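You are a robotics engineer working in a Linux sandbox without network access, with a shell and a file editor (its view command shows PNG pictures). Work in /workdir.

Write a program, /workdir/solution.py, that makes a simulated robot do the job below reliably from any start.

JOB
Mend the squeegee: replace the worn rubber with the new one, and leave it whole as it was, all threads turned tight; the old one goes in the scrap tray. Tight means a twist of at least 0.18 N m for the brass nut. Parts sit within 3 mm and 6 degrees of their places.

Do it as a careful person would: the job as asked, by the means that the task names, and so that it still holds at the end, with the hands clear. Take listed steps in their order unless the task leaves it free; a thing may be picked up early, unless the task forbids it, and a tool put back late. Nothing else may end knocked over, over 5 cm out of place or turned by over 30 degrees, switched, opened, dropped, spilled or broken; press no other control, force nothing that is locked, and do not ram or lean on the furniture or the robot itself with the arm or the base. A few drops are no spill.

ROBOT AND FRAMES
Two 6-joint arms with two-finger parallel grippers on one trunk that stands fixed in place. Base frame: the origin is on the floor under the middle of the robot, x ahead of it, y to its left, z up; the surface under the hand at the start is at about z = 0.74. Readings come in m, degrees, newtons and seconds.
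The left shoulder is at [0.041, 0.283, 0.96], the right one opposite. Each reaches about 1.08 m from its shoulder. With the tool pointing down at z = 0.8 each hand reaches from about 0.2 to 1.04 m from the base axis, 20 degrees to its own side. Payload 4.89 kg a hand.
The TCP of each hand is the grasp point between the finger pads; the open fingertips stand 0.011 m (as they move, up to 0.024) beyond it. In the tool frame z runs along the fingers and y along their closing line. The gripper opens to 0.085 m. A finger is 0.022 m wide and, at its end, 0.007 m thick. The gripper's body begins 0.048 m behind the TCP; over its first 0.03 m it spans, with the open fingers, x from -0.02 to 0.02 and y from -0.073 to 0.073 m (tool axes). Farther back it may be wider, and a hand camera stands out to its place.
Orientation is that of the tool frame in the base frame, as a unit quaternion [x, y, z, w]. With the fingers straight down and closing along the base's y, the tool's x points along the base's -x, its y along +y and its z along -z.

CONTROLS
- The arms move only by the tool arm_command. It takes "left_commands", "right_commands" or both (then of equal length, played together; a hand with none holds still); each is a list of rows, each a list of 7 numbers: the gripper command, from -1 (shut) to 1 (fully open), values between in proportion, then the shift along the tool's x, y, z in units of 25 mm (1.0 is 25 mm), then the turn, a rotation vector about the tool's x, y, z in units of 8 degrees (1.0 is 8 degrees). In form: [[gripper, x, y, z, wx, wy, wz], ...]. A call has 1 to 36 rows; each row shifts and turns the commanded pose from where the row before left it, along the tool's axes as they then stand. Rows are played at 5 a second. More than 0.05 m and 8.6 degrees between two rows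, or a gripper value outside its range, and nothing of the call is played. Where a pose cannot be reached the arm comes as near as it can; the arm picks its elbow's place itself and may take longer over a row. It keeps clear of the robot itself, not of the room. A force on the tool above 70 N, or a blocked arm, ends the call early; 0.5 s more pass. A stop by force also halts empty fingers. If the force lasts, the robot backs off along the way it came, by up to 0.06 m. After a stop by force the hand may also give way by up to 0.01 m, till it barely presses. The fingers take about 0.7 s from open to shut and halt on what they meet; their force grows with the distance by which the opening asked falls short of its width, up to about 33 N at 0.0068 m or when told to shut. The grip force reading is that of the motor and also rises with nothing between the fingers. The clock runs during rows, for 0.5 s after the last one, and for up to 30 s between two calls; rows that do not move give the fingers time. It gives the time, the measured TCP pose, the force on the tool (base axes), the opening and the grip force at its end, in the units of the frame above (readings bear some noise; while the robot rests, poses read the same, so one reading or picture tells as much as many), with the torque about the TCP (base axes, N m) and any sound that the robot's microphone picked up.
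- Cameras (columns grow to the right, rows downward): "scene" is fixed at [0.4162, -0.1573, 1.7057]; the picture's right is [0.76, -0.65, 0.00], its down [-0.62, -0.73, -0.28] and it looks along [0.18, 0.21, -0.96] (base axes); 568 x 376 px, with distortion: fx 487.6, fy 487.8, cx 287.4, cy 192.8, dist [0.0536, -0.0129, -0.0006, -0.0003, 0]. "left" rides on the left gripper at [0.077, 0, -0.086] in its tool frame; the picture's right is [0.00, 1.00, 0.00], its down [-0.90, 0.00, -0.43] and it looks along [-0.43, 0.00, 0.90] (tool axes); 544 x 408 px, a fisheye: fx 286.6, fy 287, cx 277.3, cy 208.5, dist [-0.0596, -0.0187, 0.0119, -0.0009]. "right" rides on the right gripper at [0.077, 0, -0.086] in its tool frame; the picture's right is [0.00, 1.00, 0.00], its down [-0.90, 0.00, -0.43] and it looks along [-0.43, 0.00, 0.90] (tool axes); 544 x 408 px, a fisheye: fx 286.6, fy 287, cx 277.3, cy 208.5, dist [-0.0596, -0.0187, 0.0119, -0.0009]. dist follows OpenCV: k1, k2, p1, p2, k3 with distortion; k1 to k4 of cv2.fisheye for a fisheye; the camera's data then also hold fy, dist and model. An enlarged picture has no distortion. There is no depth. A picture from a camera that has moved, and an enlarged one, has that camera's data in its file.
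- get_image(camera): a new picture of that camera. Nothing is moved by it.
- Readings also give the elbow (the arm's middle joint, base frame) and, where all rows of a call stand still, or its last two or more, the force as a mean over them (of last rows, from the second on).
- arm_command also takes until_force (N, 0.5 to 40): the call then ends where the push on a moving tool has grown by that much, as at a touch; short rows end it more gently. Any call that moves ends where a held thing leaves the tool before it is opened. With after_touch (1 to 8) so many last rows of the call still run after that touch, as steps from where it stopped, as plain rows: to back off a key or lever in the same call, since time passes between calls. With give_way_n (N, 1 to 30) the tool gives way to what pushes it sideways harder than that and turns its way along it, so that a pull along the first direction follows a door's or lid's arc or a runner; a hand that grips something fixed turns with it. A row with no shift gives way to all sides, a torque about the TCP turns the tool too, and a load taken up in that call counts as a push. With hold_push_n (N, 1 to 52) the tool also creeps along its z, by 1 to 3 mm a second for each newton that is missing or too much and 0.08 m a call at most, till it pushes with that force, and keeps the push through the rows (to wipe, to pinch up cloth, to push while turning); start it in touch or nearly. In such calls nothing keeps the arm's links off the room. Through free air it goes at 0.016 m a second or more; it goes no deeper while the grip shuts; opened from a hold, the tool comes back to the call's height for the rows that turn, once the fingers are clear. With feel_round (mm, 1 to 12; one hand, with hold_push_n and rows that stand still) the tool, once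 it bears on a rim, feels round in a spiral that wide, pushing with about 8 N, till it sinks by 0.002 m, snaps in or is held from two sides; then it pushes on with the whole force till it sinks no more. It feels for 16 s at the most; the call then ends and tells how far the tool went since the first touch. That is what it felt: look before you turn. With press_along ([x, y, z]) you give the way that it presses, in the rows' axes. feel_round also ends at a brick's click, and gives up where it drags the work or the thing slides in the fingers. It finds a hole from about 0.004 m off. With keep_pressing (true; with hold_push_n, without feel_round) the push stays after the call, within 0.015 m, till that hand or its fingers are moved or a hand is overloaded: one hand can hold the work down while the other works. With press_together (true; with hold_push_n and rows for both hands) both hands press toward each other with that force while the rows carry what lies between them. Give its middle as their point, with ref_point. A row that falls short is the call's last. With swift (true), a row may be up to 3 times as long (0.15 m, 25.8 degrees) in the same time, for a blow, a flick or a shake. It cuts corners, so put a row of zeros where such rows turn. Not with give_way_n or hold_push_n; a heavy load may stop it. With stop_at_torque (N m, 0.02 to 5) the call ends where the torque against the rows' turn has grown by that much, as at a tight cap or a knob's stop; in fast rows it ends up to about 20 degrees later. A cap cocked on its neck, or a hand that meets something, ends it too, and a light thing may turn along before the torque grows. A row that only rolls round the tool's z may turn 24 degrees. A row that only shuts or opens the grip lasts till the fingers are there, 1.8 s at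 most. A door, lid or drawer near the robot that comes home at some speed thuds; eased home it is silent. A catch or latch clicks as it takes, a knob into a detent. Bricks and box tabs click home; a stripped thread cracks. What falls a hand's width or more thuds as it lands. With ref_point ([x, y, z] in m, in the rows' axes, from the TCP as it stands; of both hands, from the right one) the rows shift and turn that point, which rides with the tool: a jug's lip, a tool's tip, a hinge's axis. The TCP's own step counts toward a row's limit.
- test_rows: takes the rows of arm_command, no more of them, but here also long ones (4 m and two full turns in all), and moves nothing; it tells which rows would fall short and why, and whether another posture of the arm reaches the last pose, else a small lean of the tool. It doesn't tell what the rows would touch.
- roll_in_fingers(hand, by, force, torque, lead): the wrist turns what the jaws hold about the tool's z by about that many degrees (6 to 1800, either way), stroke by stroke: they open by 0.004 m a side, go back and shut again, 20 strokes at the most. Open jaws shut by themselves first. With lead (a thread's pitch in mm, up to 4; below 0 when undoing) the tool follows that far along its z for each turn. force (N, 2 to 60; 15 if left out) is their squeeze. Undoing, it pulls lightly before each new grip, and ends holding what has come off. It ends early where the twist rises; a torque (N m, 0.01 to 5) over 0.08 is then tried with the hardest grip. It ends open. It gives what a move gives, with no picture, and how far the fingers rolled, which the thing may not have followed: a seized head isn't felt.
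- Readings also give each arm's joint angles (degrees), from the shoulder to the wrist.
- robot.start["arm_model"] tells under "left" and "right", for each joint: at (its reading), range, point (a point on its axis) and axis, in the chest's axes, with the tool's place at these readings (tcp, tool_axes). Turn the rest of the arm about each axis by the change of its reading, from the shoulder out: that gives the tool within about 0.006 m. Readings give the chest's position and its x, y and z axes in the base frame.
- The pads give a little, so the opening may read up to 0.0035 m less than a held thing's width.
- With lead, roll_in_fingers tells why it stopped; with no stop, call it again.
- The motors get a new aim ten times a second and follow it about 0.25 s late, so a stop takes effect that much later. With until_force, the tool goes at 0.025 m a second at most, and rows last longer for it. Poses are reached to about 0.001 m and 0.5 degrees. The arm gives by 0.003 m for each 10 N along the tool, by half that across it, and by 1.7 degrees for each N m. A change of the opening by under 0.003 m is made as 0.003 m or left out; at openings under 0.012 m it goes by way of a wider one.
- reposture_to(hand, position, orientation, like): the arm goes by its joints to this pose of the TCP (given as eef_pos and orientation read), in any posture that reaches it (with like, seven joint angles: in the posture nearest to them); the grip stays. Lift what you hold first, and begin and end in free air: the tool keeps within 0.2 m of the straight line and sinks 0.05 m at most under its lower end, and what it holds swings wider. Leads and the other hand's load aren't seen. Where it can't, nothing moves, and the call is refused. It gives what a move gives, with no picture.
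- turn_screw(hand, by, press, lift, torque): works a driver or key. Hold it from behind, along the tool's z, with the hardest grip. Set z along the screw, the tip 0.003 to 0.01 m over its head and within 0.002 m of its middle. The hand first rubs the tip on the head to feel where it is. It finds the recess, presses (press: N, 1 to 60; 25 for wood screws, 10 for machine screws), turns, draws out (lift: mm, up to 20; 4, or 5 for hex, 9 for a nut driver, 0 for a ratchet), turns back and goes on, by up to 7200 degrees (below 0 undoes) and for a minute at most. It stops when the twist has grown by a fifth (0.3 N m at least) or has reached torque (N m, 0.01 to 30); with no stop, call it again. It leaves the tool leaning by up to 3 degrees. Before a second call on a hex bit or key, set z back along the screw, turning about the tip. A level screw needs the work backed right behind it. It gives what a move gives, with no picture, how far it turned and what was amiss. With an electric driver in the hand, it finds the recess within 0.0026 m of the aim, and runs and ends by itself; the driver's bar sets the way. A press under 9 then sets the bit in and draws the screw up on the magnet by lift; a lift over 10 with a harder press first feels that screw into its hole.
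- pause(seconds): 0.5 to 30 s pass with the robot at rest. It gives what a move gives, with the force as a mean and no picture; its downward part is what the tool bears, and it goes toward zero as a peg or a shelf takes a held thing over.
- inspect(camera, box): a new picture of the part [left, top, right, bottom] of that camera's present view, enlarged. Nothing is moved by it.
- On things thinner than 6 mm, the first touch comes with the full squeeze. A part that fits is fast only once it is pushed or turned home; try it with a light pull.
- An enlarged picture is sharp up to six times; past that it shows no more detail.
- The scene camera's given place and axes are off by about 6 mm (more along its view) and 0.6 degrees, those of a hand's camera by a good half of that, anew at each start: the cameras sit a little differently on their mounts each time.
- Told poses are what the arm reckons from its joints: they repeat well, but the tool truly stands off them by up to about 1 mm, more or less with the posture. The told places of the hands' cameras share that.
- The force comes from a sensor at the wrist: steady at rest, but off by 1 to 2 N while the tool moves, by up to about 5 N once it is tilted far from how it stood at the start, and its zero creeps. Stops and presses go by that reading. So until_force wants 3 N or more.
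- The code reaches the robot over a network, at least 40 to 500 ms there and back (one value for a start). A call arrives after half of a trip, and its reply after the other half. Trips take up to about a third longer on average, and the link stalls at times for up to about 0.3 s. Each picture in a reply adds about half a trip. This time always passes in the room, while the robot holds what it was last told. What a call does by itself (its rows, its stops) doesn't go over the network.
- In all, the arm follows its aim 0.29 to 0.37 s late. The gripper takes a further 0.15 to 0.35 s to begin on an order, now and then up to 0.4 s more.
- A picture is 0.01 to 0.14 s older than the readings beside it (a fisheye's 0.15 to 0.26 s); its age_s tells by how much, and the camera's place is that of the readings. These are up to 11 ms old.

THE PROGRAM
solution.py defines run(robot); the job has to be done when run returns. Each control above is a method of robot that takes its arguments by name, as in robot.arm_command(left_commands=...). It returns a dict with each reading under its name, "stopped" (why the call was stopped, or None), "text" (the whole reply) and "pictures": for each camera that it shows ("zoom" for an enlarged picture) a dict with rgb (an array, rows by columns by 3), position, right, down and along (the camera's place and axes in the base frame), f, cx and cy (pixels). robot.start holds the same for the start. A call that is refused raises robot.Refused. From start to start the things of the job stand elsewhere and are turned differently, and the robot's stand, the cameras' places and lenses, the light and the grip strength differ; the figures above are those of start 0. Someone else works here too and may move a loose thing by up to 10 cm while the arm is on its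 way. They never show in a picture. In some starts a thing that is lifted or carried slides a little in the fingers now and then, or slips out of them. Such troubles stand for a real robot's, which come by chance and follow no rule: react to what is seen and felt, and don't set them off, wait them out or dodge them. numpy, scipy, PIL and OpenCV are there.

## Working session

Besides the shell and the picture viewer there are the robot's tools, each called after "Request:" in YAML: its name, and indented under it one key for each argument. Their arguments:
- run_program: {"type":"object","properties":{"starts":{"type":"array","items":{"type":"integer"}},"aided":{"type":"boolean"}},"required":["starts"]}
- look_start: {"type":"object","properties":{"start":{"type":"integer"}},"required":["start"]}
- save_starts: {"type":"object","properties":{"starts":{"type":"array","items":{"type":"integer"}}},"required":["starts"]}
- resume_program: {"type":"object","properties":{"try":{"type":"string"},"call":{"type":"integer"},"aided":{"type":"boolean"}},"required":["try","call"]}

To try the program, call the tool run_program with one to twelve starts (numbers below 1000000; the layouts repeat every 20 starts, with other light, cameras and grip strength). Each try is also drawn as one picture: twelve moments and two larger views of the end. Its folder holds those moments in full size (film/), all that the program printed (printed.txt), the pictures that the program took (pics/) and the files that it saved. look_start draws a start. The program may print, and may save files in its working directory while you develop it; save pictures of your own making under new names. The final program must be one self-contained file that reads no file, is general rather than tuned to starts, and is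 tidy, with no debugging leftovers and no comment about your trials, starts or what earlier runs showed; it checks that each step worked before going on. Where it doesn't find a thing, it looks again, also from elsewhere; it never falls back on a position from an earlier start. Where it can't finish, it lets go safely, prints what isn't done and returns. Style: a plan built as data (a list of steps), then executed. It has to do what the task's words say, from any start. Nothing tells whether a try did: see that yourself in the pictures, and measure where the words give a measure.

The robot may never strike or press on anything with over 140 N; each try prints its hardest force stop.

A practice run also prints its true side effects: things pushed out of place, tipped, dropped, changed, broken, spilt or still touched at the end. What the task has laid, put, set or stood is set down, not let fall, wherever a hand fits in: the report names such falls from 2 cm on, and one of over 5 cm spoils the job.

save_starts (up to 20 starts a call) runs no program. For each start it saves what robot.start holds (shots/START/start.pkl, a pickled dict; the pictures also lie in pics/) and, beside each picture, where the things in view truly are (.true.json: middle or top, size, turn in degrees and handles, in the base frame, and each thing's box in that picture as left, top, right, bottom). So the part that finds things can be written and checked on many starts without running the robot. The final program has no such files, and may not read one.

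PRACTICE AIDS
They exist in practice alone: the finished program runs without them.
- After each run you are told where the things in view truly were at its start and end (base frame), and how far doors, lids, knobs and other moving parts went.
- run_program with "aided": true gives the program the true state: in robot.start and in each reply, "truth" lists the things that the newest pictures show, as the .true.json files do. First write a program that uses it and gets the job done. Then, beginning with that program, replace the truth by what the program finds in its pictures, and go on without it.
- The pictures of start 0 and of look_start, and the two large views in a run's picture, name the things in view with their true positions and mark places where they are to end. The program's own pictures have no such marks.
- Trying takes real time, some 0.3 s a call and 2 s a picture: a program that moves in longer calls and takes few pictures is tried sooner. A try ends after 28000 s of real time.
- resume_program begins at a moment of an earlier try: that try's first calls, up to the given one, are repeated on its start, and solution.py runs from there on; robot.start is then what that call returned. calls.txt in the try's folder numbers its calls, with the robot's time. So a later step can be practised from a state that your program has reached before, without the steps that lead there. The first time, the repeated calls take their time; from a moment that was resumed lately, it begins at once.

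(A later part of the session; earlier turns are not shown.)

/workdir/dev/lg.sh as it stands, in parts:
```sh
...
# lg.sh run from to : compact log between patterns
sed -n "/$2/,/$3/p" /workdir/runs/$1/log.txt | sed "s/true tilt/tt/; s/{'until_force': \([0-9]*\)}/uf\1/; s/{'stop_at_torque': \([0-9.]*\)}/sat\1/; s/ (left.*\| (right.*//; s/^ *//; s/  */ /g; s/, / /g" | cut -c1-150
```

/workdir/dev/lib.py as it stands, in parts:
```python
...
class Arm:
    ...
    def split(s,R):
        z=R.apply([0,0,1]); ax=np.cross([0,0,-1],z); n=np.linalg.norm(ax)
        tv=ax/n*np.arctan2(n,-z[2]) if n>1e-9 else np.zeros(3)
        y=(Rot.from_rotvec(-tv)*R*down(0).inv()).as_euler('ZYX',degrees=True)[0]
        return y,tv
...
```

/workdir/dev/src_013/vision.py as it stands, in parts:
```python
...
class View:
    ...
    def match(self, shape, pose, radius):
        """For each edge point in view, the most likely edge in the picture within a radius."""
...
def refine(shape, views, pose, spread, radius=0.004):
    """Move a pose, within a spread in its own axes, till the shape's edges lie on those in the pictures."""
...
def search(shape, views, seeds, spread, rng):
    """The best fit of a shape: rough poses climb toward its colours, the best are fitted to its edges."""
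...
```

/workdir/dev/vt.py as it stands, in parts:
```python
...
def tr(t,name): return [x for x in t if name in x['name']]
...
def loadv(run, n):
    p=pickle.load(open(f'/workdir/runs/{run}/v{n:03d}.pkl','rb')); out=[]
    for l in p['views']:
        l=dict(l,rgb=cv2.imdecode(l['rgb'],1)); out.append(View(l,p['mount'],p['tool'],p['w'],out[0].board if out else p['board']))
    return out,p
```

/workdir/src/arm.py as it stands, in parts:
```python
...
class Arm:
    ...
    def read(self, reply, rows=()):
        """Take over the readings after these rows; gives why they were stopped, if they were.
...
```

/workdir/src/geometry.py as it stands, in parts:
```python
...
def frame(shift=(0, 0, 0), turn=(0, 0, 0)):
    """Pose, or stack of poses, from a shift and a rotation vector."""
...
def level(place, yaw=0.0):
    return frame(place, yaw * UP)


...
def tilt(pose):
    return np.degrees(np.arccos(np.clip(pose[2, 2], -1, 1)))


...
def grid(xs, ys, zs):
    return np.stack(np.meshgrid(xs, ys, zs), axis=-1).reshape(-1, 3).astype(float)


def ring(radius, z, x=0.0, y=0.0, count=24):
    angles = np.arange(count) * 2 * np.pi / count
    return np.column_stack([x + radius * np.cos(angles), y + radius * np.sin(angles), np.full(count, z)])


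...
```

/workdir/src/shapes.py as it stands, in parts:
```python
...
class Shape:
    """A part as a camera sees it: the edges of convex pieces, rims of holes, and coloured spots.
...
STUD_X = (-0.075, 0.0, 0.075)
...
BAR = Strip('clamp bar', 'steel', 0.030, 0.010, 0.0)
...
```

View /workdir/v/a.png

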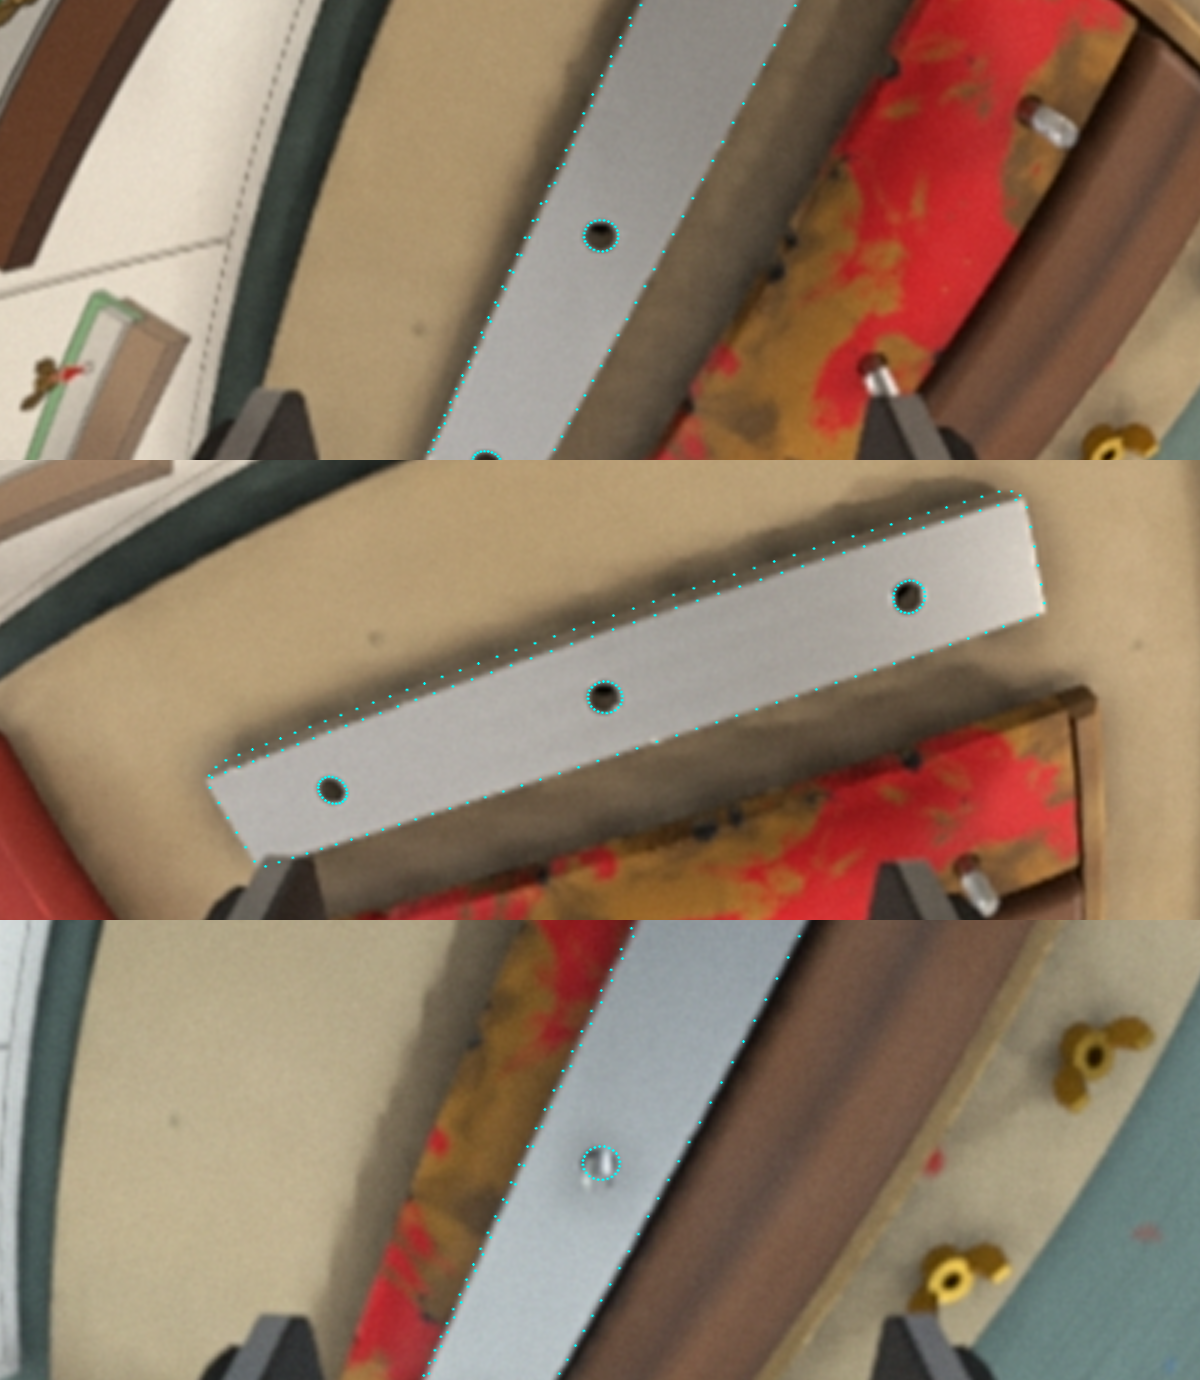

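```bash
cd /workdir && cat > dev/t17.py <<'E'
exec(open('/workdir/dev/vt.py').read())
import re
def model(r, toponly):
    top, half = .005, .015
    return Shape([grid([-.11,.11],[-half,half],[top-1e-4 if toponly else -top, top])], BAR.shape.spots, rims=[ring(r, top, x) for x in STUD_X], spacing=.005)
M={'box4':model(.004,0),'box3.5':model(.0035,0),'top4':model(.004,1),'top3.5':model(.0035,1),'top3.25':model(.00325,1)}
res={k:[] for k in M}
for d in sorted(glob.glob('runs/014_start*')):
    run=os.path.basename(d); seen=set()
    for l in open(d+'/log.txt'):
        m=re.match(r'\s+search clamp bar v\[(\d+), (\d+)\]',l)
        if not m or m[1]==m[2] or len(seen)>5: continue
        seen.add(m[1]); a,p=loadv(run,int(m[1])); b,p=loadv(run,int(m[2])); t=tr(p['truth'],'clamp bar')[0]
        true=level(t['centre'],t['yaw'])
        for k,sh in M.items():
            f=refine(sh,[a[0],b[0]],true@frame([.001,.001,.001]),BAR.spread)
            res[k].append([f.edges,*((f.pose[:3,3]-true[:3,3])*1e3),tilt(f.pose)])
for k,r in res.items():
    r=np.array(r); print(k,len(r),'edges min/med',r[:,0].min().round(2),np.median(r[:,0]).round(2),'mean',r[:,1:].mean(0).round(2),'sd',r[:,1:].std(0).round(2),'max',abs(r[:,1:]).max(0).round(1))
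E
python dev/t17.py; for s in 0 3 11; do echo "### $s"; grep -B14 "does not go onto\|has slid\|studs are not" runs/014_start$s/log.txt | sed "s/true tilt/tt/; s/{'until_force': \([0-9]*\)}/uf\1/; s/ (left.*\| (right.*//; s/^ *//; s/  */ /g; s/, / /g" | cut -c1-140; done
```

```text
box4 65 edges min/med 0.51 0.66 mean [-0.06 -0.08 -0.35  3.19] sd [0.63 0.75 0.82 2.65] max [1.5 1.8 2.5 8.9]
box3.5 65 edges min/med 0.48 0.77 mean [-0.05 -0.19 -0.27  3.41] sd [0.61 0.64 0.78 2.66] max [1.5 1.3 2.5 9. ]
top4 65 edges min/med 0.57 0.77 mean [-0.23 -0.11 -0.26  0.86] sd [0.66 0.74 0.77 1.16] max [1.6 1.4 2.  7.1]
top3.5 65 edges min/med 0.58 0.89 mean [-0.19 -0.14 -0.27  0.97] sd [0.65 0.66 0.74 1.29] max [1.6 1.3 1.9 7.3]
top3.25 65 edges min/med 0.58 0.88 mean [-0.17 -0.08 -0.32  1.1 ] sd [0.63 0.68 0.73 1.36] max [1.5 1.7 2.1 7.1]
### 0
best handle v[73 74] [ 0.631 -0.0393 0.7787] y-89.8 t0.0 col 0.15 edg 0.95 ERR [ 2. 0.6 -0.3] yaw 1.2 tt 0
.450 1038s r n6 [0.5456 0.0925 0.8539] y69.4 t0.1 w 0.0443 f [0.3 0.6 -0.2] tz 0.01 
.453 1041s r n5 [0.5204 0.0269 0.8538] y69.4 t0.1 w 0.0443 f [-0.5 0.4 -0.5] tz 0.02 
search brass nut v[75 76] [0.5231 0.0363 0.7504] y69.2 t0.0 col 0.98 edg 0.94 ERR [ 1.1 1.3 -1.6] yaw 0.2 tt 0
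.456 1044s r n3 [0.5227 0.0366 0.8538] y69.4 t0.1 w 0.0302 f [0.1 0.0 -0.3] tz 0.0 
.457 1048s r n16 [0.5231 0.0366 0.7901] y68.9 t0.1 w 0.0302 f [-0.4 0.3 0.2] tz 0.02 uf4 
.458 1050s r n5 [0.5227 0.0363 0.7778] y68.9 t0.1 w 0.0302 f [-0.3 0.2 0.4] tz 0.01 uf4 
.459 1052s r n1 [0.5227 0.0363 0.7778] y69.4 t0.1 w 0.014 f [-0.4 0.4 0.5] tz 0.01 
.460 1054s r n9 [0.5228 0.0368 0.8231] y69.4 t0.1 w 0.014 f [-0.6 0.2 -0.3] tz 0.0 uf12 
.461 1057s r n10 [0.631 0.0356 0.8225] y118.2 t0.3 w 0.014 f [-0.2 0.3 0.0] tz 0.01 
refine brass nut v[77 77] [0.6317 0.0357 0.7958] y117.8 t1.6 col 0.63 edg 0.97 ERR [ 0.5 0.9 -1.2] yaw 0.8 tt 0
.464 1060s r n3 [0.6305 0.036 0.8224] y118.6 t0.3 w 0.014 f [-0.5 -0.1 -0.3] tz 0.01 
.465 1061s r n2 [0.6304 0.0362 0.8161] y118.6 t0.4 w 0.014 f [-0.6 0.2 0.0] tz 0.03 uf4 
.466 1063s r n13 [0.6307 0.0361 0.8135] y118.6 t0.4 w 0.014 f [-0.3 -0.1 -0.1] tz 0.02 uf3 STOP5
!! FAILED Failed('the nut does not go onto the stud')
--
best handle v[87 88] [ 0.6286 -0.0389 0.7787] y-89.5 t0.0 col 0.15 edg 0.92 ERR [-0.4 -0.1 -0.3] yaw 1.5 tt 0
.546 1237s r n6 [ 0.5431 -0.058 0.8538] y69.6 t0.1 w 0.0443 f [-0.1 0.0 -0.2] tz 0.01 
.549 1240s r n5 [ 0.5189 -0.1236 0.8539] y69.6 t0.1 w 0.0443 f [-0.1 0.4 -0.1] tz 0.0 
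search brass nut v[89 90] [ 0.5234 -0.1146 0.751 ] y68.9 t0.0 col 0.98 edg 0.99 ERR [ 0.4 0.4 -1. ] yaw -0.1 tt 0
.552 1243s r n3 [ 0.5229 -0.1146 0.854 ] y69.1 t0.1 w 0.0302 f [-0.2 0.5 -0.4] tz 0.0 
.553 1247s r n16 [ 0.523 -0.1147 0.7903] y69.1 t0.1 w 0.0302 f [0.2 0.3 0.5] tz 0.0 uf4 
.554 1248s r n4 [ 0.523 -0.115 0.7788] y68.5 t0.2 w 0.0302 f [-0.3 0.2 1.1] tz 0.01 uf4 
.555 1250s r n1 [ 0.523 -0.1147 0.7774] y68.5 t0.4 w 0.014 f [-0.1 0.2 0.1] tz 0.02 
.556 1253s r n9 [ 0.5231 -0.1147 0.8219] y68.7 t0.4 w 0.014 f [0.4 -0.3 -0.2] tz 0.0 uf12 
.557 1255s r n10 [ 0.6293 -0.1134 0.8217] y118.0 t0.5 w 0.014 f [-0.4 0.6 -0.3] tz 0.01 
refine brass nut v[91 91] [ 0.6298 -0.1132 0.7955] y118.5 t1.5 col 0.65 edg 0.87 ERR [ 0.6 0.9 -0.5] yaw 0.5 tt 1
.560 1258s r n3 [ 0.6292 -0.1134 0.8217] y118.0 t0.5 w 0.014 f [-0.2 0.8 -0.2] tz 0.01 
.561 1259s r n2 [ 0.6292 -0.1135 0.8161] y118.0 t1.1 w 0.014 f [0.0 0.4 -0.1] tz 0.02 uf4 
.562 1261s r n13 [ 0.6288 -0.1135 0.8133] y118.0 t1.1 w 0.014 f [-0.3 0.3 0.5] tz 0.01 uf3 STOP6
!! FAILED Failed('the nut does not go onto the stud')
--
.564 1266s r n10 [ 0.5236 -0.1148 0.8271] y68.6 t0.3 w 0.014 f [-0.3 0.1 -0.4] tz -0.01 
.565 1270s r n15 [ 0.5237 -0.115 0.7819] y68.6 t0.3 w 0.014 f [-0.1 0.4 0.0] tz 0.02 uf4 
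.566 1272s r n13 [ 0.5238 -0.1148 0.7773] y68.6 t0.3 w 0.014 f [0.3 0.3 -0.1] tz 0.02 uf3 STOP9
.567 1274s r n1 [ 0.5238 -0.1148 0.7773] y68.6 t0.3 w 0.0259 f [-0.1 0.3 -0.2] tz 0.01 
.568 1275s r n4 [ 0.5236 -0.1148 0.8122] y68.6 t0.3 w 0.0259 f [-0.3 0.3 -0.4] tz 0.0 
.569 1279s r n13 [ 0.6081 -0.0391 0.9183] y0.6 t0.1 w 0.0853 f [0.0 0.0 0.2] tz 0.01 
search handle v[92] [ 0.6296 -0.0398 0.7787] y-89.8 t0.0 col 0.70 edg 0.48 ERR [ 0.6 -0.9 -0.3] yaw 1.2 tt 0
.571 1284s r n14 [ 0.6096 -0.0402 0.8681] y90.0 t0.1 w 0.0853 f [-0.2 0.1 -0.4] tz 0.01 
search handle v[92 93] [ 0.6296 -0.0325 0.7787] y-89.6 t0.0 col 0.72 edg 0.41 ERR [ 0.6 6.3 -0.3] yaw 1.4 tt 0
== put nut 3 on and turn it tight (call 572 1284s)
.573 1287s r n3 [ 0.6295 -0.0475 0.8537] y90.3 t0.1 w 0.0443 f [0.0 0.4 -0.1] tz 0.01 
.576 1290s r n4 [ 0.6302 -0.1174 0.8536] y90.3 t0.1 w 0.0443 f [0.1 0.8 -0.3] tz 0.02 
search brass nut v[94 95] [ 0.609 -0.1162 0.7879] y65.0 t0.0 col -0.40 edg 0.36 ERR [-20. -77.2 8.9] yaw -23.0 tt 0
best handle v[94 95] [ 0.628 -0.0356 0.7787] y-89.2 t0.0 col 0.15 edg 0.38 ERR [-1. 3.1 -0.3] yaw 1.8 tt 0
!! FAILED Failed('the studs are not clearly seen')
### 3
.511 1217s l n3 [ 0.522 -0.0158 0.854 ] y-110.5 t0.0 w 0.0301 f [0.3 0.5 0.4] tz 0.04 
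.512 1221s l n16 [ 0.5221 -0.0159 0.7903] y-111.0 t0.0 w 0.0301 f [1.0 -0.3 1.0] tz 0.03 uf4 
.513 1223s l n5 [ 0.5221 -0.016 0.778 ] y-111.0 t0.0 w 0.0301 f [0.9 0.6 0.9] tz 0.04 uf4 
.514 1224s l n1 [ 0.5221 -0.016 0.7779] y-111.0 t0.0 w 0.0141 f [0.8 0.4 1.1] tz 0.04 
.515 1228s l n10 [ 0.5218 -0.0155 0.823 ] y-111.0 t0.0 w 0.0141 f [0.5 0.1 -0.1] tz 0.03 uf12 
.516 1235s l n32 [ 0.6279 -0.0161 0.8231] y117.8 t0.2 w 0.0141 f [0.5 0.4 0.1] tz 0.02 
refine brass nut v[79 79] [ 0.6277 -0.0159 0.7963] y-61.8 t1.6 col 0.62 edg 0.85 ERR [-0.4 0.3 -0.7] yaw 0.2 tt 0
.519 1237s l n3 [ 0.6284 -0.017 0.823 ] y117.8 t0.2 w 0.0141 f [0.4 0.3 -0.4] tz 0.03 
.520 1239s l n4 [ 0.6284 -0.017 0.8231] y117.8 t0.2 w 0.0141 f [0.2 0.2 0.6] tz 0.05 
.521 1241s l n4 [ 0.6291 -0.0159 0.8223] y117.7 t0.3 w 0.0141 f [1.2 0.1 0.5] tz 0.03 
.522 1242s l n4 [ 0.6289 -0.0158 0.8232] y117.7 t0.3 w 0.0141 f [0.3 0.3 0.4] tz 0.04 
.523 1244s l n4 [ 0.6283 -0.017 0.8225] y117.3 t0.1 w 0.0141 f [0.5 0.1 0.7] tz 0.04 
.524 1246s l n2 [ 0.6283 -0.0171 0.8169] y117.7 t0.1 w 0.0141 f [0.2 0.2 0.2] tz 0.05 uf4 
.525 1248s l n13 [ 0.6284 -0.017 0.8142] y117.7 t0.1 w 0.0141 f [0.5 0.4 1.5] tz 0.05 uf3 STOP7
!! FAILED Failed('the nut does not go onto the stud')
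### 11
.494 1062s l n5 [0.7288 0.0457 0.8518] y-90.4 t0.2 w 0.0444 f [0.2 -0.4 1.3] tz 0.0 
search brass nut v[73 74] [0.7153 0.0322 0.7719] y20.9 t0.0 col -0.40 edg 0.31 ERR [-13.7 -77.8 -7.1] yaw 51.9 tt 0
best handle v[73 74] [0.7278 0.1102 0.7772] y-90.0 t0.0 col 0.15 edg 1.00 ERR [-1.2 -0.7 -1.8] yaw 1.0 tt 0
.497 1066s l n7 [ 0.5977 -0.0198 0.8525] y-111.3 t0.2 w 0.0444 f [0.8 0.0 1.5] tz 0.01 
.500 1068s l n5 [0.6232 0.0456 0.8525] y-111.3 t0.3 w 0.0444 f [-0.5 -0.4 1.6] tz -0.01 
search brass nut v[75 76] [0.6201 0.0359 0.7503] y68.5 t0.0 col 0.97 edg 0.97 ERR [-0.9 -0.1 -1.7] yaw -0.5 tt 0
.503 1071s l n3 [0.6203 0.0359 0.8523] y-111.3 t0.3 w 0.0304 f [0.3 -0.1 1.0] tz 0.0 
.504 1074s l n16 [0.6204 0.036 0.7902] y-111.3 t0.3 w 0.0304 f [0.2 -0.1 1.3] tz 0.02 uf4 
.505 1076s l n5 [0.6204 0.0361 0.7773] y-111.3 t0.2 w 0.0304 f [0.3 0.6 1.7] tz 0.02 uf4 
.506 1078s l n1 [0.6204 0.0362 0.7772] y-111.3 t0.2 w 0.0139 f [0.1 0.4 1.8] tz 0.02 
.507 1080s l n9 [0.6203 0.0362 0.8214] y-111.3 t0.2 w 0.0139 f [-0.3 -0.3 0.4] tz 0.0 uf12 
.508 1088s l n32 [0.7273 0.0349 0.8216] y118.0 t0.2 w 0.0136 f [0.1 0.0 1.0] tz 0.01 
refine brass nut v[77 77] [0.7268 0.037 0.7946] y-66.5 t2.2 col 0.40 edg 0.64 ERR [-0.9 1.8 -2.4] yaw 8.5 tt 0
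search brass nut v[77 77] [0.7255 0.0374 0.7922] y105.1 t1.2 col 0.72 edg 0.82 ERR [-2.6 2.6 -4.8] yaw 0.1 tt 0
!! FAILED Failed('the nut has slid in the fingers')
--
best handle v[80 81] [0.7277 0.1103 0.7773] y-90.1 t0.0 col 0.15 edg 1.00 ERR [-1.3 -0.7 -1.7] yaw 0.9 tt 0
.527 1124s l n7 [ 0.5974 -0.0191 0.8519] y-111.8 t0.3 w 0.0444 f [0.8 0.0 1.0] tz 0.0 
.530 1126s l n4 [0.6233 0.0458 0.8528] y-111.8 t0.3 w 0.0444 f [0.0 -0.1 0.3] tz 0.01 
search brass nut v[82 83] [0.6194 0.0388 0.75 ] y67.8 t0.0 col 0.97 edg 0.98 ERR [-0.6 -0.2 -2. ] yaw -0.2 tt 0
.533 1129s l n3 [0.6193 0.0385 0.852 ] y-112.0 t0.2 w 0.0304 f [1.0 0.7 1.2] tz 0.01 
.534 1132s l n16 [0.6194 0.0385 0.7902] y-112.0 t0.2 w 0.0304 f [1.0 -0.1 0.6] tz 0.01 uf4 
.535 1134s l n5 [0.6194 0.0385 0.7778] y-112.0 t0.2 w 0.0304 f [0.0 -0.1 0.8] tz 0.0 uf4 
.536 1136s l n1 [0.6193 0.0385 0.7778] y-112.0 t0.3 w 0.0139 f [0.6 -0.4 0.5] tz 0.01 
.537 1138s l n9 [0.619 0.0387 0.8209] y-112.0 t0.3 w 0.0139 f [0.4 -0.3 0.5] tz 0.0 uf12 
.538 1146s l n32 [0.7271 0.0353 0.8213] y117.9 t0.1 w 0.0139 f [0.1 0.0 1.0] tz 0.0 
refine brass nut v[84 84] [0.7264 0.0357 0.7943] y-66.6 t1.6 col 0.69 edg 0.94 ERR [-1.7 0.9 -1.7] yaw 0.4 tt 0
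.541 1147s l n3 [0.7285 0.0346 0.8211] y122.4 t0.3 w 0.0139 f [0.3 -0.1 0.6] tz 0.0 
.542 1148s l n2 [0.7285 0.0344 0.8157] y122.4 t0.3 w 0.0139 f [0.7 0.0 0.9] tz 0.01 uf4 
.543 1150s l n13 [0.7284 0.0346 0.8125] y122.4 t0.1 w 0.0139 f [0.2 -0.1 1.6] tz 0.01 uf3 STOP6
!! FAILED Failed('the nut does not go onto the stud')
```

```bash
cd /workdir && cat > dev/t18.py <<'E'
import re,glob,sys,numpy as np
np.set_printoptions(precision=1,suppress=True)
for d in sorted(glob.glob(f'runs/{sys.argv[1]}_start*')):
    txt=open(d+'/log.txt').read()
    for n in '123':
        parts=[p for p in txt.split('== ') if p.startswith(f'put nut {n}')]
        if not parts: continue
        rows=lambda p:[(np.array(m[1].split(),float),float(m[2]),float(m[3]),np.array(eval(m[4])),m[5]) for m in re.finditer(r'\.\d+ \d+s . n\d+ \[(.*?)\] y(\S+) t\S+ w (\S+) f (\[.*?\]) tz \S+ (.*)',p)]
        st=[r for r in rows(parts[-1]) if 'stop_at' in r[4] and 'STOP' not in r[4]]
        if len(st)<5: continue
        axis=np.mean([r[0][:2] for r in st[2:]],axis=0)
        for p in parts:
            R=rows(p); k=[i for i,r in enumerate(R) if "force': 12" in r[4]]
            if not k: continue
            pick=R[k[0]-1][0]; c=[r for r in R[k[0]+1:] if 'until_force' in r[4] and 'STOP' in r[4]]
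            m=re.search(r'refine brass nut v\[(\d+), \1\] \[(.*?)\]',p[p.index("force': 12"):]); i=[j for j,r in enumerate(R) if j>k[0]][0]
            inh=(np.array(m[2].split(),float)-R[i][0])*1e3
            b=re.search(r'best handle v\S+ \S+ \[(.*?)\] y(\S+)',p); y=np.radians(float(b[2])); stud=np.array(b[1].split(),float)[:2]+(int(n)-2)*.075*np.array([np.cos(y),np.sin(y)])
            for r in c: print(d[9:],n,'MISS' if '!!' in p else 'ok  ','dz',round((r[0][2]-pick[2]-.033)*1e3,1),'hand-axis',(r[0][:2]-axis)*1e3,'inhand',inh[:2],'seen-axis',(stud-axis)*1e3,'strokes',len(st))
E
python dev/t18.py 014
```

```text
start0 1 MISS dz 2.7 hand-axis [0.6 0.4] inhand [0.7 0.1] seen-axis [ 0.7 -0. ] strokes 12
start0 1 ok   dz 2.6 hand-axis [0.8 0.4] inhand [0.2 0.3] seen-axis [ 0.4 -0.2] strokes 12
start0 2 ok   dz 0.0 hand-axis [-0.   0.7] inhand [ 0.5 -0.4] seen-axis [ 0.8 -0.1] strokes 11
start0 3 MISS dz 2.9 hand-axis [0.2 1.2] inhand [0.5 0.2] seen-axis [0.6 0.8] strokes 11
start0 3 ok   dz 0.0 hand-axis [-0.2  0.4] inhand [ 0.5 -0.3] seen-axis [0.5 0.7] strokes 11
start10 1 ok   dz 2.1 hand-axis [ 0.3 -0.4] inhand [-0.2  0.8] seen-axis [-0.7  0. ] strokes 12
start10 2 ok   dz 0.0 hand-axis [-0.1 -0. ] inhand [-0.5  0.5] seen-axis [-0.4  0.5] strokes 11
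start10 3 ok   dz -0.0 hand-axis [-0. -0.] inhand [-0.5  0.6] seen-axis [-0.2  0.1] strokes 11
start11 1 ok   dz 2.2 hand-axis [ 0.3 -0.1] inhand [-0.2  0.5] seen-axis [-0.2  0.4] strokes 13
start11 2 ok   dz 2.2 hand-axis [-0.1 -0.1] inhand [-0.8  0.8] seen-axis [-0.9 -0.1] strokes 12
start11 3 MISS dz 1.7 hand-axis [ 0.4 -0.7] inhand [-0.7  0.4] seen-axis [-0.5  0. ] strokes 11
start11 3 ok   dz -0.2 hand-axis [-0.2  0.3] inhand [-0.5 -0.1] seen-axis [-0.5  0. ] strokes 11
start2 1 ok   dz -0.2 hand-axis [ 0.  -0.2] inhand [ 0.  -0.3] seen-axis [ 0.3 -0.6] strokes 11
start2 2 ok   dz 2.3 hand-axis [ 0.  -0.2] inhand [-0.3 -0.2] seen-axis [-0.2 -0.4] strokes 12
start2 3 ok   dz -0.0 hand-axis [ 0.3 -0.3] inhand [0.1 1.2] seen-axis [0.1 0.7] strokes 11
start3 1 ok   dz 2.9 hand-axis [ 0.  -0.5] inhand [-0.2  0.5] seen-axis [-0.4 -0.1] strokes 12
start3 2 ok   dz 2.8 hand-axis [0.3 0.4] inhand [-0.3 -0.3] seen-axis [-0.3 -0.1] strokes 13
start3 3 MISS dz 3.3 hand-axis [-0.2 -0.9] inhand [-0.2  0.2] seen-axis [-0.2 -0.3] strokes 13
start3 3 ok   dz 3.0 hand-axis [-0.3 -0.1] inhand [ 0.1 -0.1] seen-axis [-0.3 -0.2] strokes 13
start5 1 ok   dz 0.2 hand-axis [ 0.2 -0.3] inhand [0.  0.3] seen-axis [0.6 0.1] strokes 11
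start5 2 ok   dz 2.4 hand-axis [ 0.6 -0.1] inhand [-0.6  0.2] seen-axis [-0.2  0.2] strokes 12
start5 3 ok   dz 2.3 hand-axis [0.5 0.1] inhand [ 0.3 -0.3] seen-axis [0.3 0.2] strokes 12
start6 1 ok   dz -0.1 hand-axis [-0.1 -0.1] inhand [-1.2  0.4] seen-axis [-1.1 -0.3] strokes 12
start6 2 ok   dz 0.0 hand-axis [-0.1  0. ] inhand [-1.1 -0.3] seen-axis [-0.8  0.2] strokes 11
start6 3 ok   dz 0.3 hand-axis [0.1 0. ] inhand [-0.7  0.1] seen-axis [-0.5 -0.1] strokes 12
start7 1 ok   dz -0.1 hand-axis [-0.6  0.2] inhand [-0.5  0. ] seen-axis [-0.6  0.3] strokes 12
start7 2 ok   dz 2.6 hand-axis [ 0.5 -0.5] inhand [1.7 0.4] seen-axis [-1.5  0.5] strokes 12
start7 3 ok   dz 0.0 hand-axis [-1.  -0.1] inhand [-0.4  0.6] seen-axis [-1.  -0.1] strokes 12
```

```bash
cd /workdir && F='s/true tilt/tt/; s/{.until_force.: \([0-9]*\)}/uf\1/; s/ (left.*\| (right.*//; s/^ *//; s/  */ /g; s/, / /g'; echo 7; grep -B22 "does not lie on" runs/014_start7/log.txt | sed "$F" | cut -c1-140; echo 5; grep -B7 -A22 "left the tool; the" runs/014_start5/log.txt | sed "$F" | cut -c1-140; echo 1; grep -B6 "slipped out" runs/014_start1/log.txt | sed "$F" | cut -c1-140; grep -B3 "squeegee is not clearly" runs/014_start{5,11}/log.txt -h | sed "$F" | cut -c1-140
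```

```text
7
.290 747s r n15 [ 0.6308 -0.2044 0.7943] y-0.1 t0.3 w 0.0652 f [-0.2 -0.1 -0.1] tz 0.04 uf4 
.291 748s r n4 [ 0.6313 -0.2044 0.7832] y-0.1 t0.4 w 0.0652 f [0.5 0.0 -0.1] tz 0.05 uf4 
.292 751s r n1 [ 0.6313 -0.2045 0.7833] y-0.1 t0.4 w 0.0504 f [0.5 0.2 3.4] tz 0.06 
.293 753s r n8 [ 0.6305 -0.2046 0.8188] y-0.1 t0.3 w 0.05 f [1.2 0.2 -1.6] tz 0.0 uf12 
.294 758s r n21 [ 0.6931 -0.0043 0.8184] y-89.8 t0.1 w 0.05 f [0.2 -0.1 -1.4] tz 0.03 
best handle v[47 47 47] [0.6285 0.0111 0.7778] y-90.0 t0.0 col 0.64 edg 0.95 ERR [-0.5 1.1 -1.2] yaw 0.0 tt 0
.298 764s r n6 [0.6386 0.0108 0.8188] y-89.8 t0.5 w 0.05 f [0.3 -0.5 -2.2] tz 0.03 
refine new rubber v[48 48 48] [0.6384 0.011 0.7994] y-89.9 t0.4 col 0.58 edg 0.95 ERR [-0.6 1. -0.6] yaw 0.1 tt 0
.302 767s r n3 [0.6386 0.0109 0.8188] y-89.8 t0.5 w 0.05 f [0.2 -0.3 -2.3] tz 0.03 
.303 769s r n6 [0.6383 0.0108 0.8004] y-90.2 t0.2 w 0.05 f [0.2 -0.3 -0.5] tz 0.04 uf4 
.304 771s r n13 [0.6385 0.0108 0.7973] y-90.2 t0.5 w 0.05 f [0.9 0.1 -1.0] tz 0.03 uf3 STOP7
.305 773s r n1 [0.6386 0.0108 0.7976] y-90.2 t0.2 w 0.062 f [0.3 0.3 0.1] tz 0.04 
.306 774s r n4 [0.6382 0.0108 0.8327] y-90.2 t0.2 w 0.062 f [0.2 -0.9 -0.3] tz 0.02 
.307 780s r n26 [0.5881 0.0108 0.929 ] y89.8 t0.2 w 0.0848 f [0.4 -0.8 -0.5] tz 0.02 
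search new rubber v[49] [0.6388 0.0117 0.7724] y-90.7 t5.2 col 0.95 edg 0.55 ERR [-0.2 0.7 -0.6] yaw -0.7 tt 7
refine new rubber v[49] [0.6389 0.0115 0.7754] y-90.0 t0.0 col 0.85 edg 0.41 ERR [-0.1 0.5 2.4] yaw -0.0 tt 7
.309 784s r n6 [0.6388 0.0123 0.8578] y114.7 t0.1 w 0.0848 f [0.6 -0.8 -0.1] tz 0.02 
search new rubber v[49 50] [0.6387 0.0117 0.7728] y-90.2 t6.3 col 0.96 edg 0.65 ERR [-0.3 0.7 -0.2] yaw -0.2 tt 7
refine new rubber v[49 50] [0.639 0.0119 0.7766] y-90.3 t0.0 col 0.85 edg 0.51 ERR [-0. 0.9 3.6] yaw -0.3 tt 7
.311 788s r n9 [0.6386 0.0123 0.8579] y64.6 t0.1 w 0.0848 f [0.0 -0.7 -0.2] tz 0.04 
search new rubber v[50 51] [0.6386 0.0117 0.7725] y-90.2 t6.6 col 0.95 edg 0.74 ERR [-0.4 0.7 -0.5] yaw -0.2 tt 7
refine new rubber v[50 51] [0.6387 0.0119 0.7761] y-90.4 t0.0 col 0.86 edg 0.55 ERR [-0.3 0.9 3.1] yaw -0.4 tt 7
!! FAILED Failed('the new rubber does not lie on the studs')
5
refine new rubber v[43 44] [ 0.7305 -0.1545 0.7633] y-0.4 t0.0 col 0.97 edg 0.75 ERR [-0.5 0.5 -0.7] yaw -0.4 tt 0
.289 681s r n6 [ 0.7305 -0.1546 0.8527] y-0.3 t0.2 w 0.0651 f [0.9 -0.5 -0.4] tz 0.0 
.290 685s r n15 [ 0.7305 -0.1544 0.7945] y-0.3 t0.2 w 0.0651 f [0.9 0.2 -0.5] tz -0.01 uf4 
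.291 687s r n4 [ 0.7307 -0.1545 0.7825] y-0.3 t0.2 w 0.0651 f [0.8 -0.8 -0.3] tz -0.01 uf4 
.292 689s r n1 [ 0.7307 -0.1544 0.7831] y-0.3 t0.2 w 0.0504 f [0.5 -0.1 -0.1] tz 0.01 
.293 691s r n8 [ 0.7305 -0.1545 0.8188] y-0.2 t0.2 w 0.0504 f [0.7 -0.3 -1.5] tz -0.02 uf12 
.294 695s r n21 [ 0.7781 -0.0068 0.8193] y-90.4 t0.3 w 0.0229 f [1.1 -0.8 -0.4] tz -0.02 STOP17
!! FAILED Failed('the right hand was stopped: stopped in row 17
== let go and look again (call 294 695s)
.295 697s r n1 [ 0.7779 -0.0062 0.8194] y-90.3 t0.1 w 0.0348 f [0.8 -0.8 -0.2] tz -0.02 
.296 698s r n4 [ 0.778 -0.0059 0.8542] y-90.3 t0.1 w 0.0348 f [0.6 -0.3 -0.4] tz -0.03 
.297 703s r n17 [ 0.4997 -0.3891 1.0012] y-0.1 t0.2 w 0.0348 f [0.8 -0.1 -0.5] tz -0.01 
.298 706s l n15 [0.7088 0.0597 0.9178] y-0.2 t0.0 w 0.0847 f [-1.5 0.3 0.6] tz 0.03 
search handle v[45] [0.7282 0.0608 0.7777] y-90.0 t0.0 col 0.81 edg 0.47 ERR [ 0.2 1.8 -1.3] yaw 0.0 tt 0
.300 711s l n14 [0.7084 0.0608 0.8681] y-89.8 t0.4 w 0.0847 f [-1.2 0.1 1.1] tz 0.04 
search handle v[45 46] [0.7283 0.061 0.7777] y-90.1 t0.0 col 0.81 edg 0.53 ERR [ 0.3 2. -1.3] yaw -0.1 tt 0
== put the new rubber on the studs (call 301 711s)
.302 714s l n5 [ 0.728 -0.0066 0.9282] y-90.2 t0.2 w 0.0847 f [-1.4 -0.5 0.5] tz 0.03 
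search new rubber v[47] [ 0.7717 -0.0381 0.7638] y-90.9 t2.9 col 0.97 edg 0.64 ERR [ 0.7 -1.1 -4.2] yaw 0.1 tt 3
refine new rubber v[47] [ 0.7715 -0.0373 0.7647] y-90.9 t0.0 col 0.97 edg 0.58 ERR [ 0.5 -0.3 -3.3] yaw 0.1 tt 3
.304 717s l n6 [ 0.7716 -0.0377 0.853 ] y-65.8 t0.3 w 0.0847 f [-1.0 0.1 0.9] tz 0.02 
search new rubber v[47 48] [ 0.7709 -0.0373 0.766 ] y-90.8 t1.2 col 0.97 edg 0.67 ERR [-0.1 -0.3 -2. ] yaw 0.2 tt 3
refine new rubber v[47 48] [ 0.771 -0.0373 0.7657] y-90.8 t0.0 col 0.97 edg 0.62 ERR [ 0. -0.3 -2.3] yaw 0.2 tt 3
.306 721s l n9 [ 0.7706 -0.0373 0.8523] y-116.1 t0.2 w 0.0847 f [-1.2 -0.5 0.5] tz 0.02 
search new rubber v[48 49] [ 0.7709 -0.0372 0.7662] y-90.8 t2.2 col 0.96 edg 0.80 ERR [-0.1 -0.2 -1.8] yaw 0.2 tt 3
refine new rubber v[48 49] [ 0.7709 -0.0372 0.7663] y-90.8 t0.0 col 0.96 edg 0.76 ERR [-0.1 -0.2 -1.7] yaw 0.2 tt 3
.308 725s l n6 [ 0.7705 -0.0374 0.8531] y-90.5 t0.2 w 0.0649 f [-1.2 0.1 0.8] tz 0.02 
.309 728s l n14 [ 0.7706 -0.0375 0.7985] y-90.5 t0.2 w 0.0649 f [-1.0 -0.2 1.1] tz 0.03 uf4 
.310 730s l n5 [ 0.7704 -0.0366 0.786 ] y-91.0 t0.2 w 0.0649 f [-1.7 -0.1 0.9] tz 0.03 uf4 
.311 732s l n1 [ 0.7708 -0.0371 0.7863] y-91.0 t0.2 w 0.0504 f [-1.2 0.0 0.8] tz 0.03 
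1
.171 428s r n10 [ 0.628 -0.0649 0.8114] y-69.4 t0.3 w 0.0439 f [-1.6 0.3 0.7] tz 0.0 
.172 431s r n9 [ 0.6281 -0.0648 0.8116] y110.4 t0.1 w 0.0127 f [-1.2 0.1 0.7] tz 0.01 
.173 432s r n3 [ 0.6281 -0.0646 0.8149] y110.4 t0.1 w 0.0127 f [-0.6 0.6 -0.1] tz 0.01 
.174 433s r n1 [ 0.6281 -0.0646 0.8149] y110.4 t0.1 w 0.0127 f [-0.8 0.5 -0.3] tz 0.01 
.175 435s r n3 [ 0.6286 -0.0646 0.8267] y110.0 t0.2 w 0.004 f [-1.1 -0.5 0.3] tz 0.01 uf12 
.176 437s r n9 [ 0.5213 -0.066 0.8272] y90.1 t0.3 w 0.0036 f [-0.5 0.3 0.3] tz 0.02 
!! FAILED Failed('the part slipped out of the fingers')
.7 15s l n14 [0.7272 0.0627 0.869 ] y89.7 t0.2 w 0.0851 f [0.0 0.1 0.2] tz 0.0 
search clamp bar v[3] [0.7278 0.0537 0.779 ] y-90.1 t0.0 col 0.53 edg 0.44 ERR [-1.2 -6.3 -0. ] yaw -0.1 tt 0
refine clamp bar v[3 3] [0.728 0.0563 0.7734] y-90.0 t0.1 col 0.60 edg 0.48 ERR [-1. -3.7 -5.6] yaw 0.0 tt 0
!! FAILED Failed('the squeegee is not clearly seen')
--
.28 56s r n14 [0.7261 0.1109 0.8537] y-0.2 t0.2 w 0.0852 f [-0.1 -0.4 0.2] tz 0.02 
search clamp bar v[8] [0.7267 0.1175 0.779 ] y-90.2 t0.0 col 0.51 edg 0.44 ERR [-2.3 7.5 -0. ] yaw -0.2 tt 0
refine clamp bar v[8 8] [0.7281 0.1181 0.7758] y-90.3 t0.3 col 0.52 edg 0.49 ERR [-0.9 8.1 -3.2] yaw -0.3 tt 0
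!! FAILED Failed('the squeegee is not clearly seen')
```

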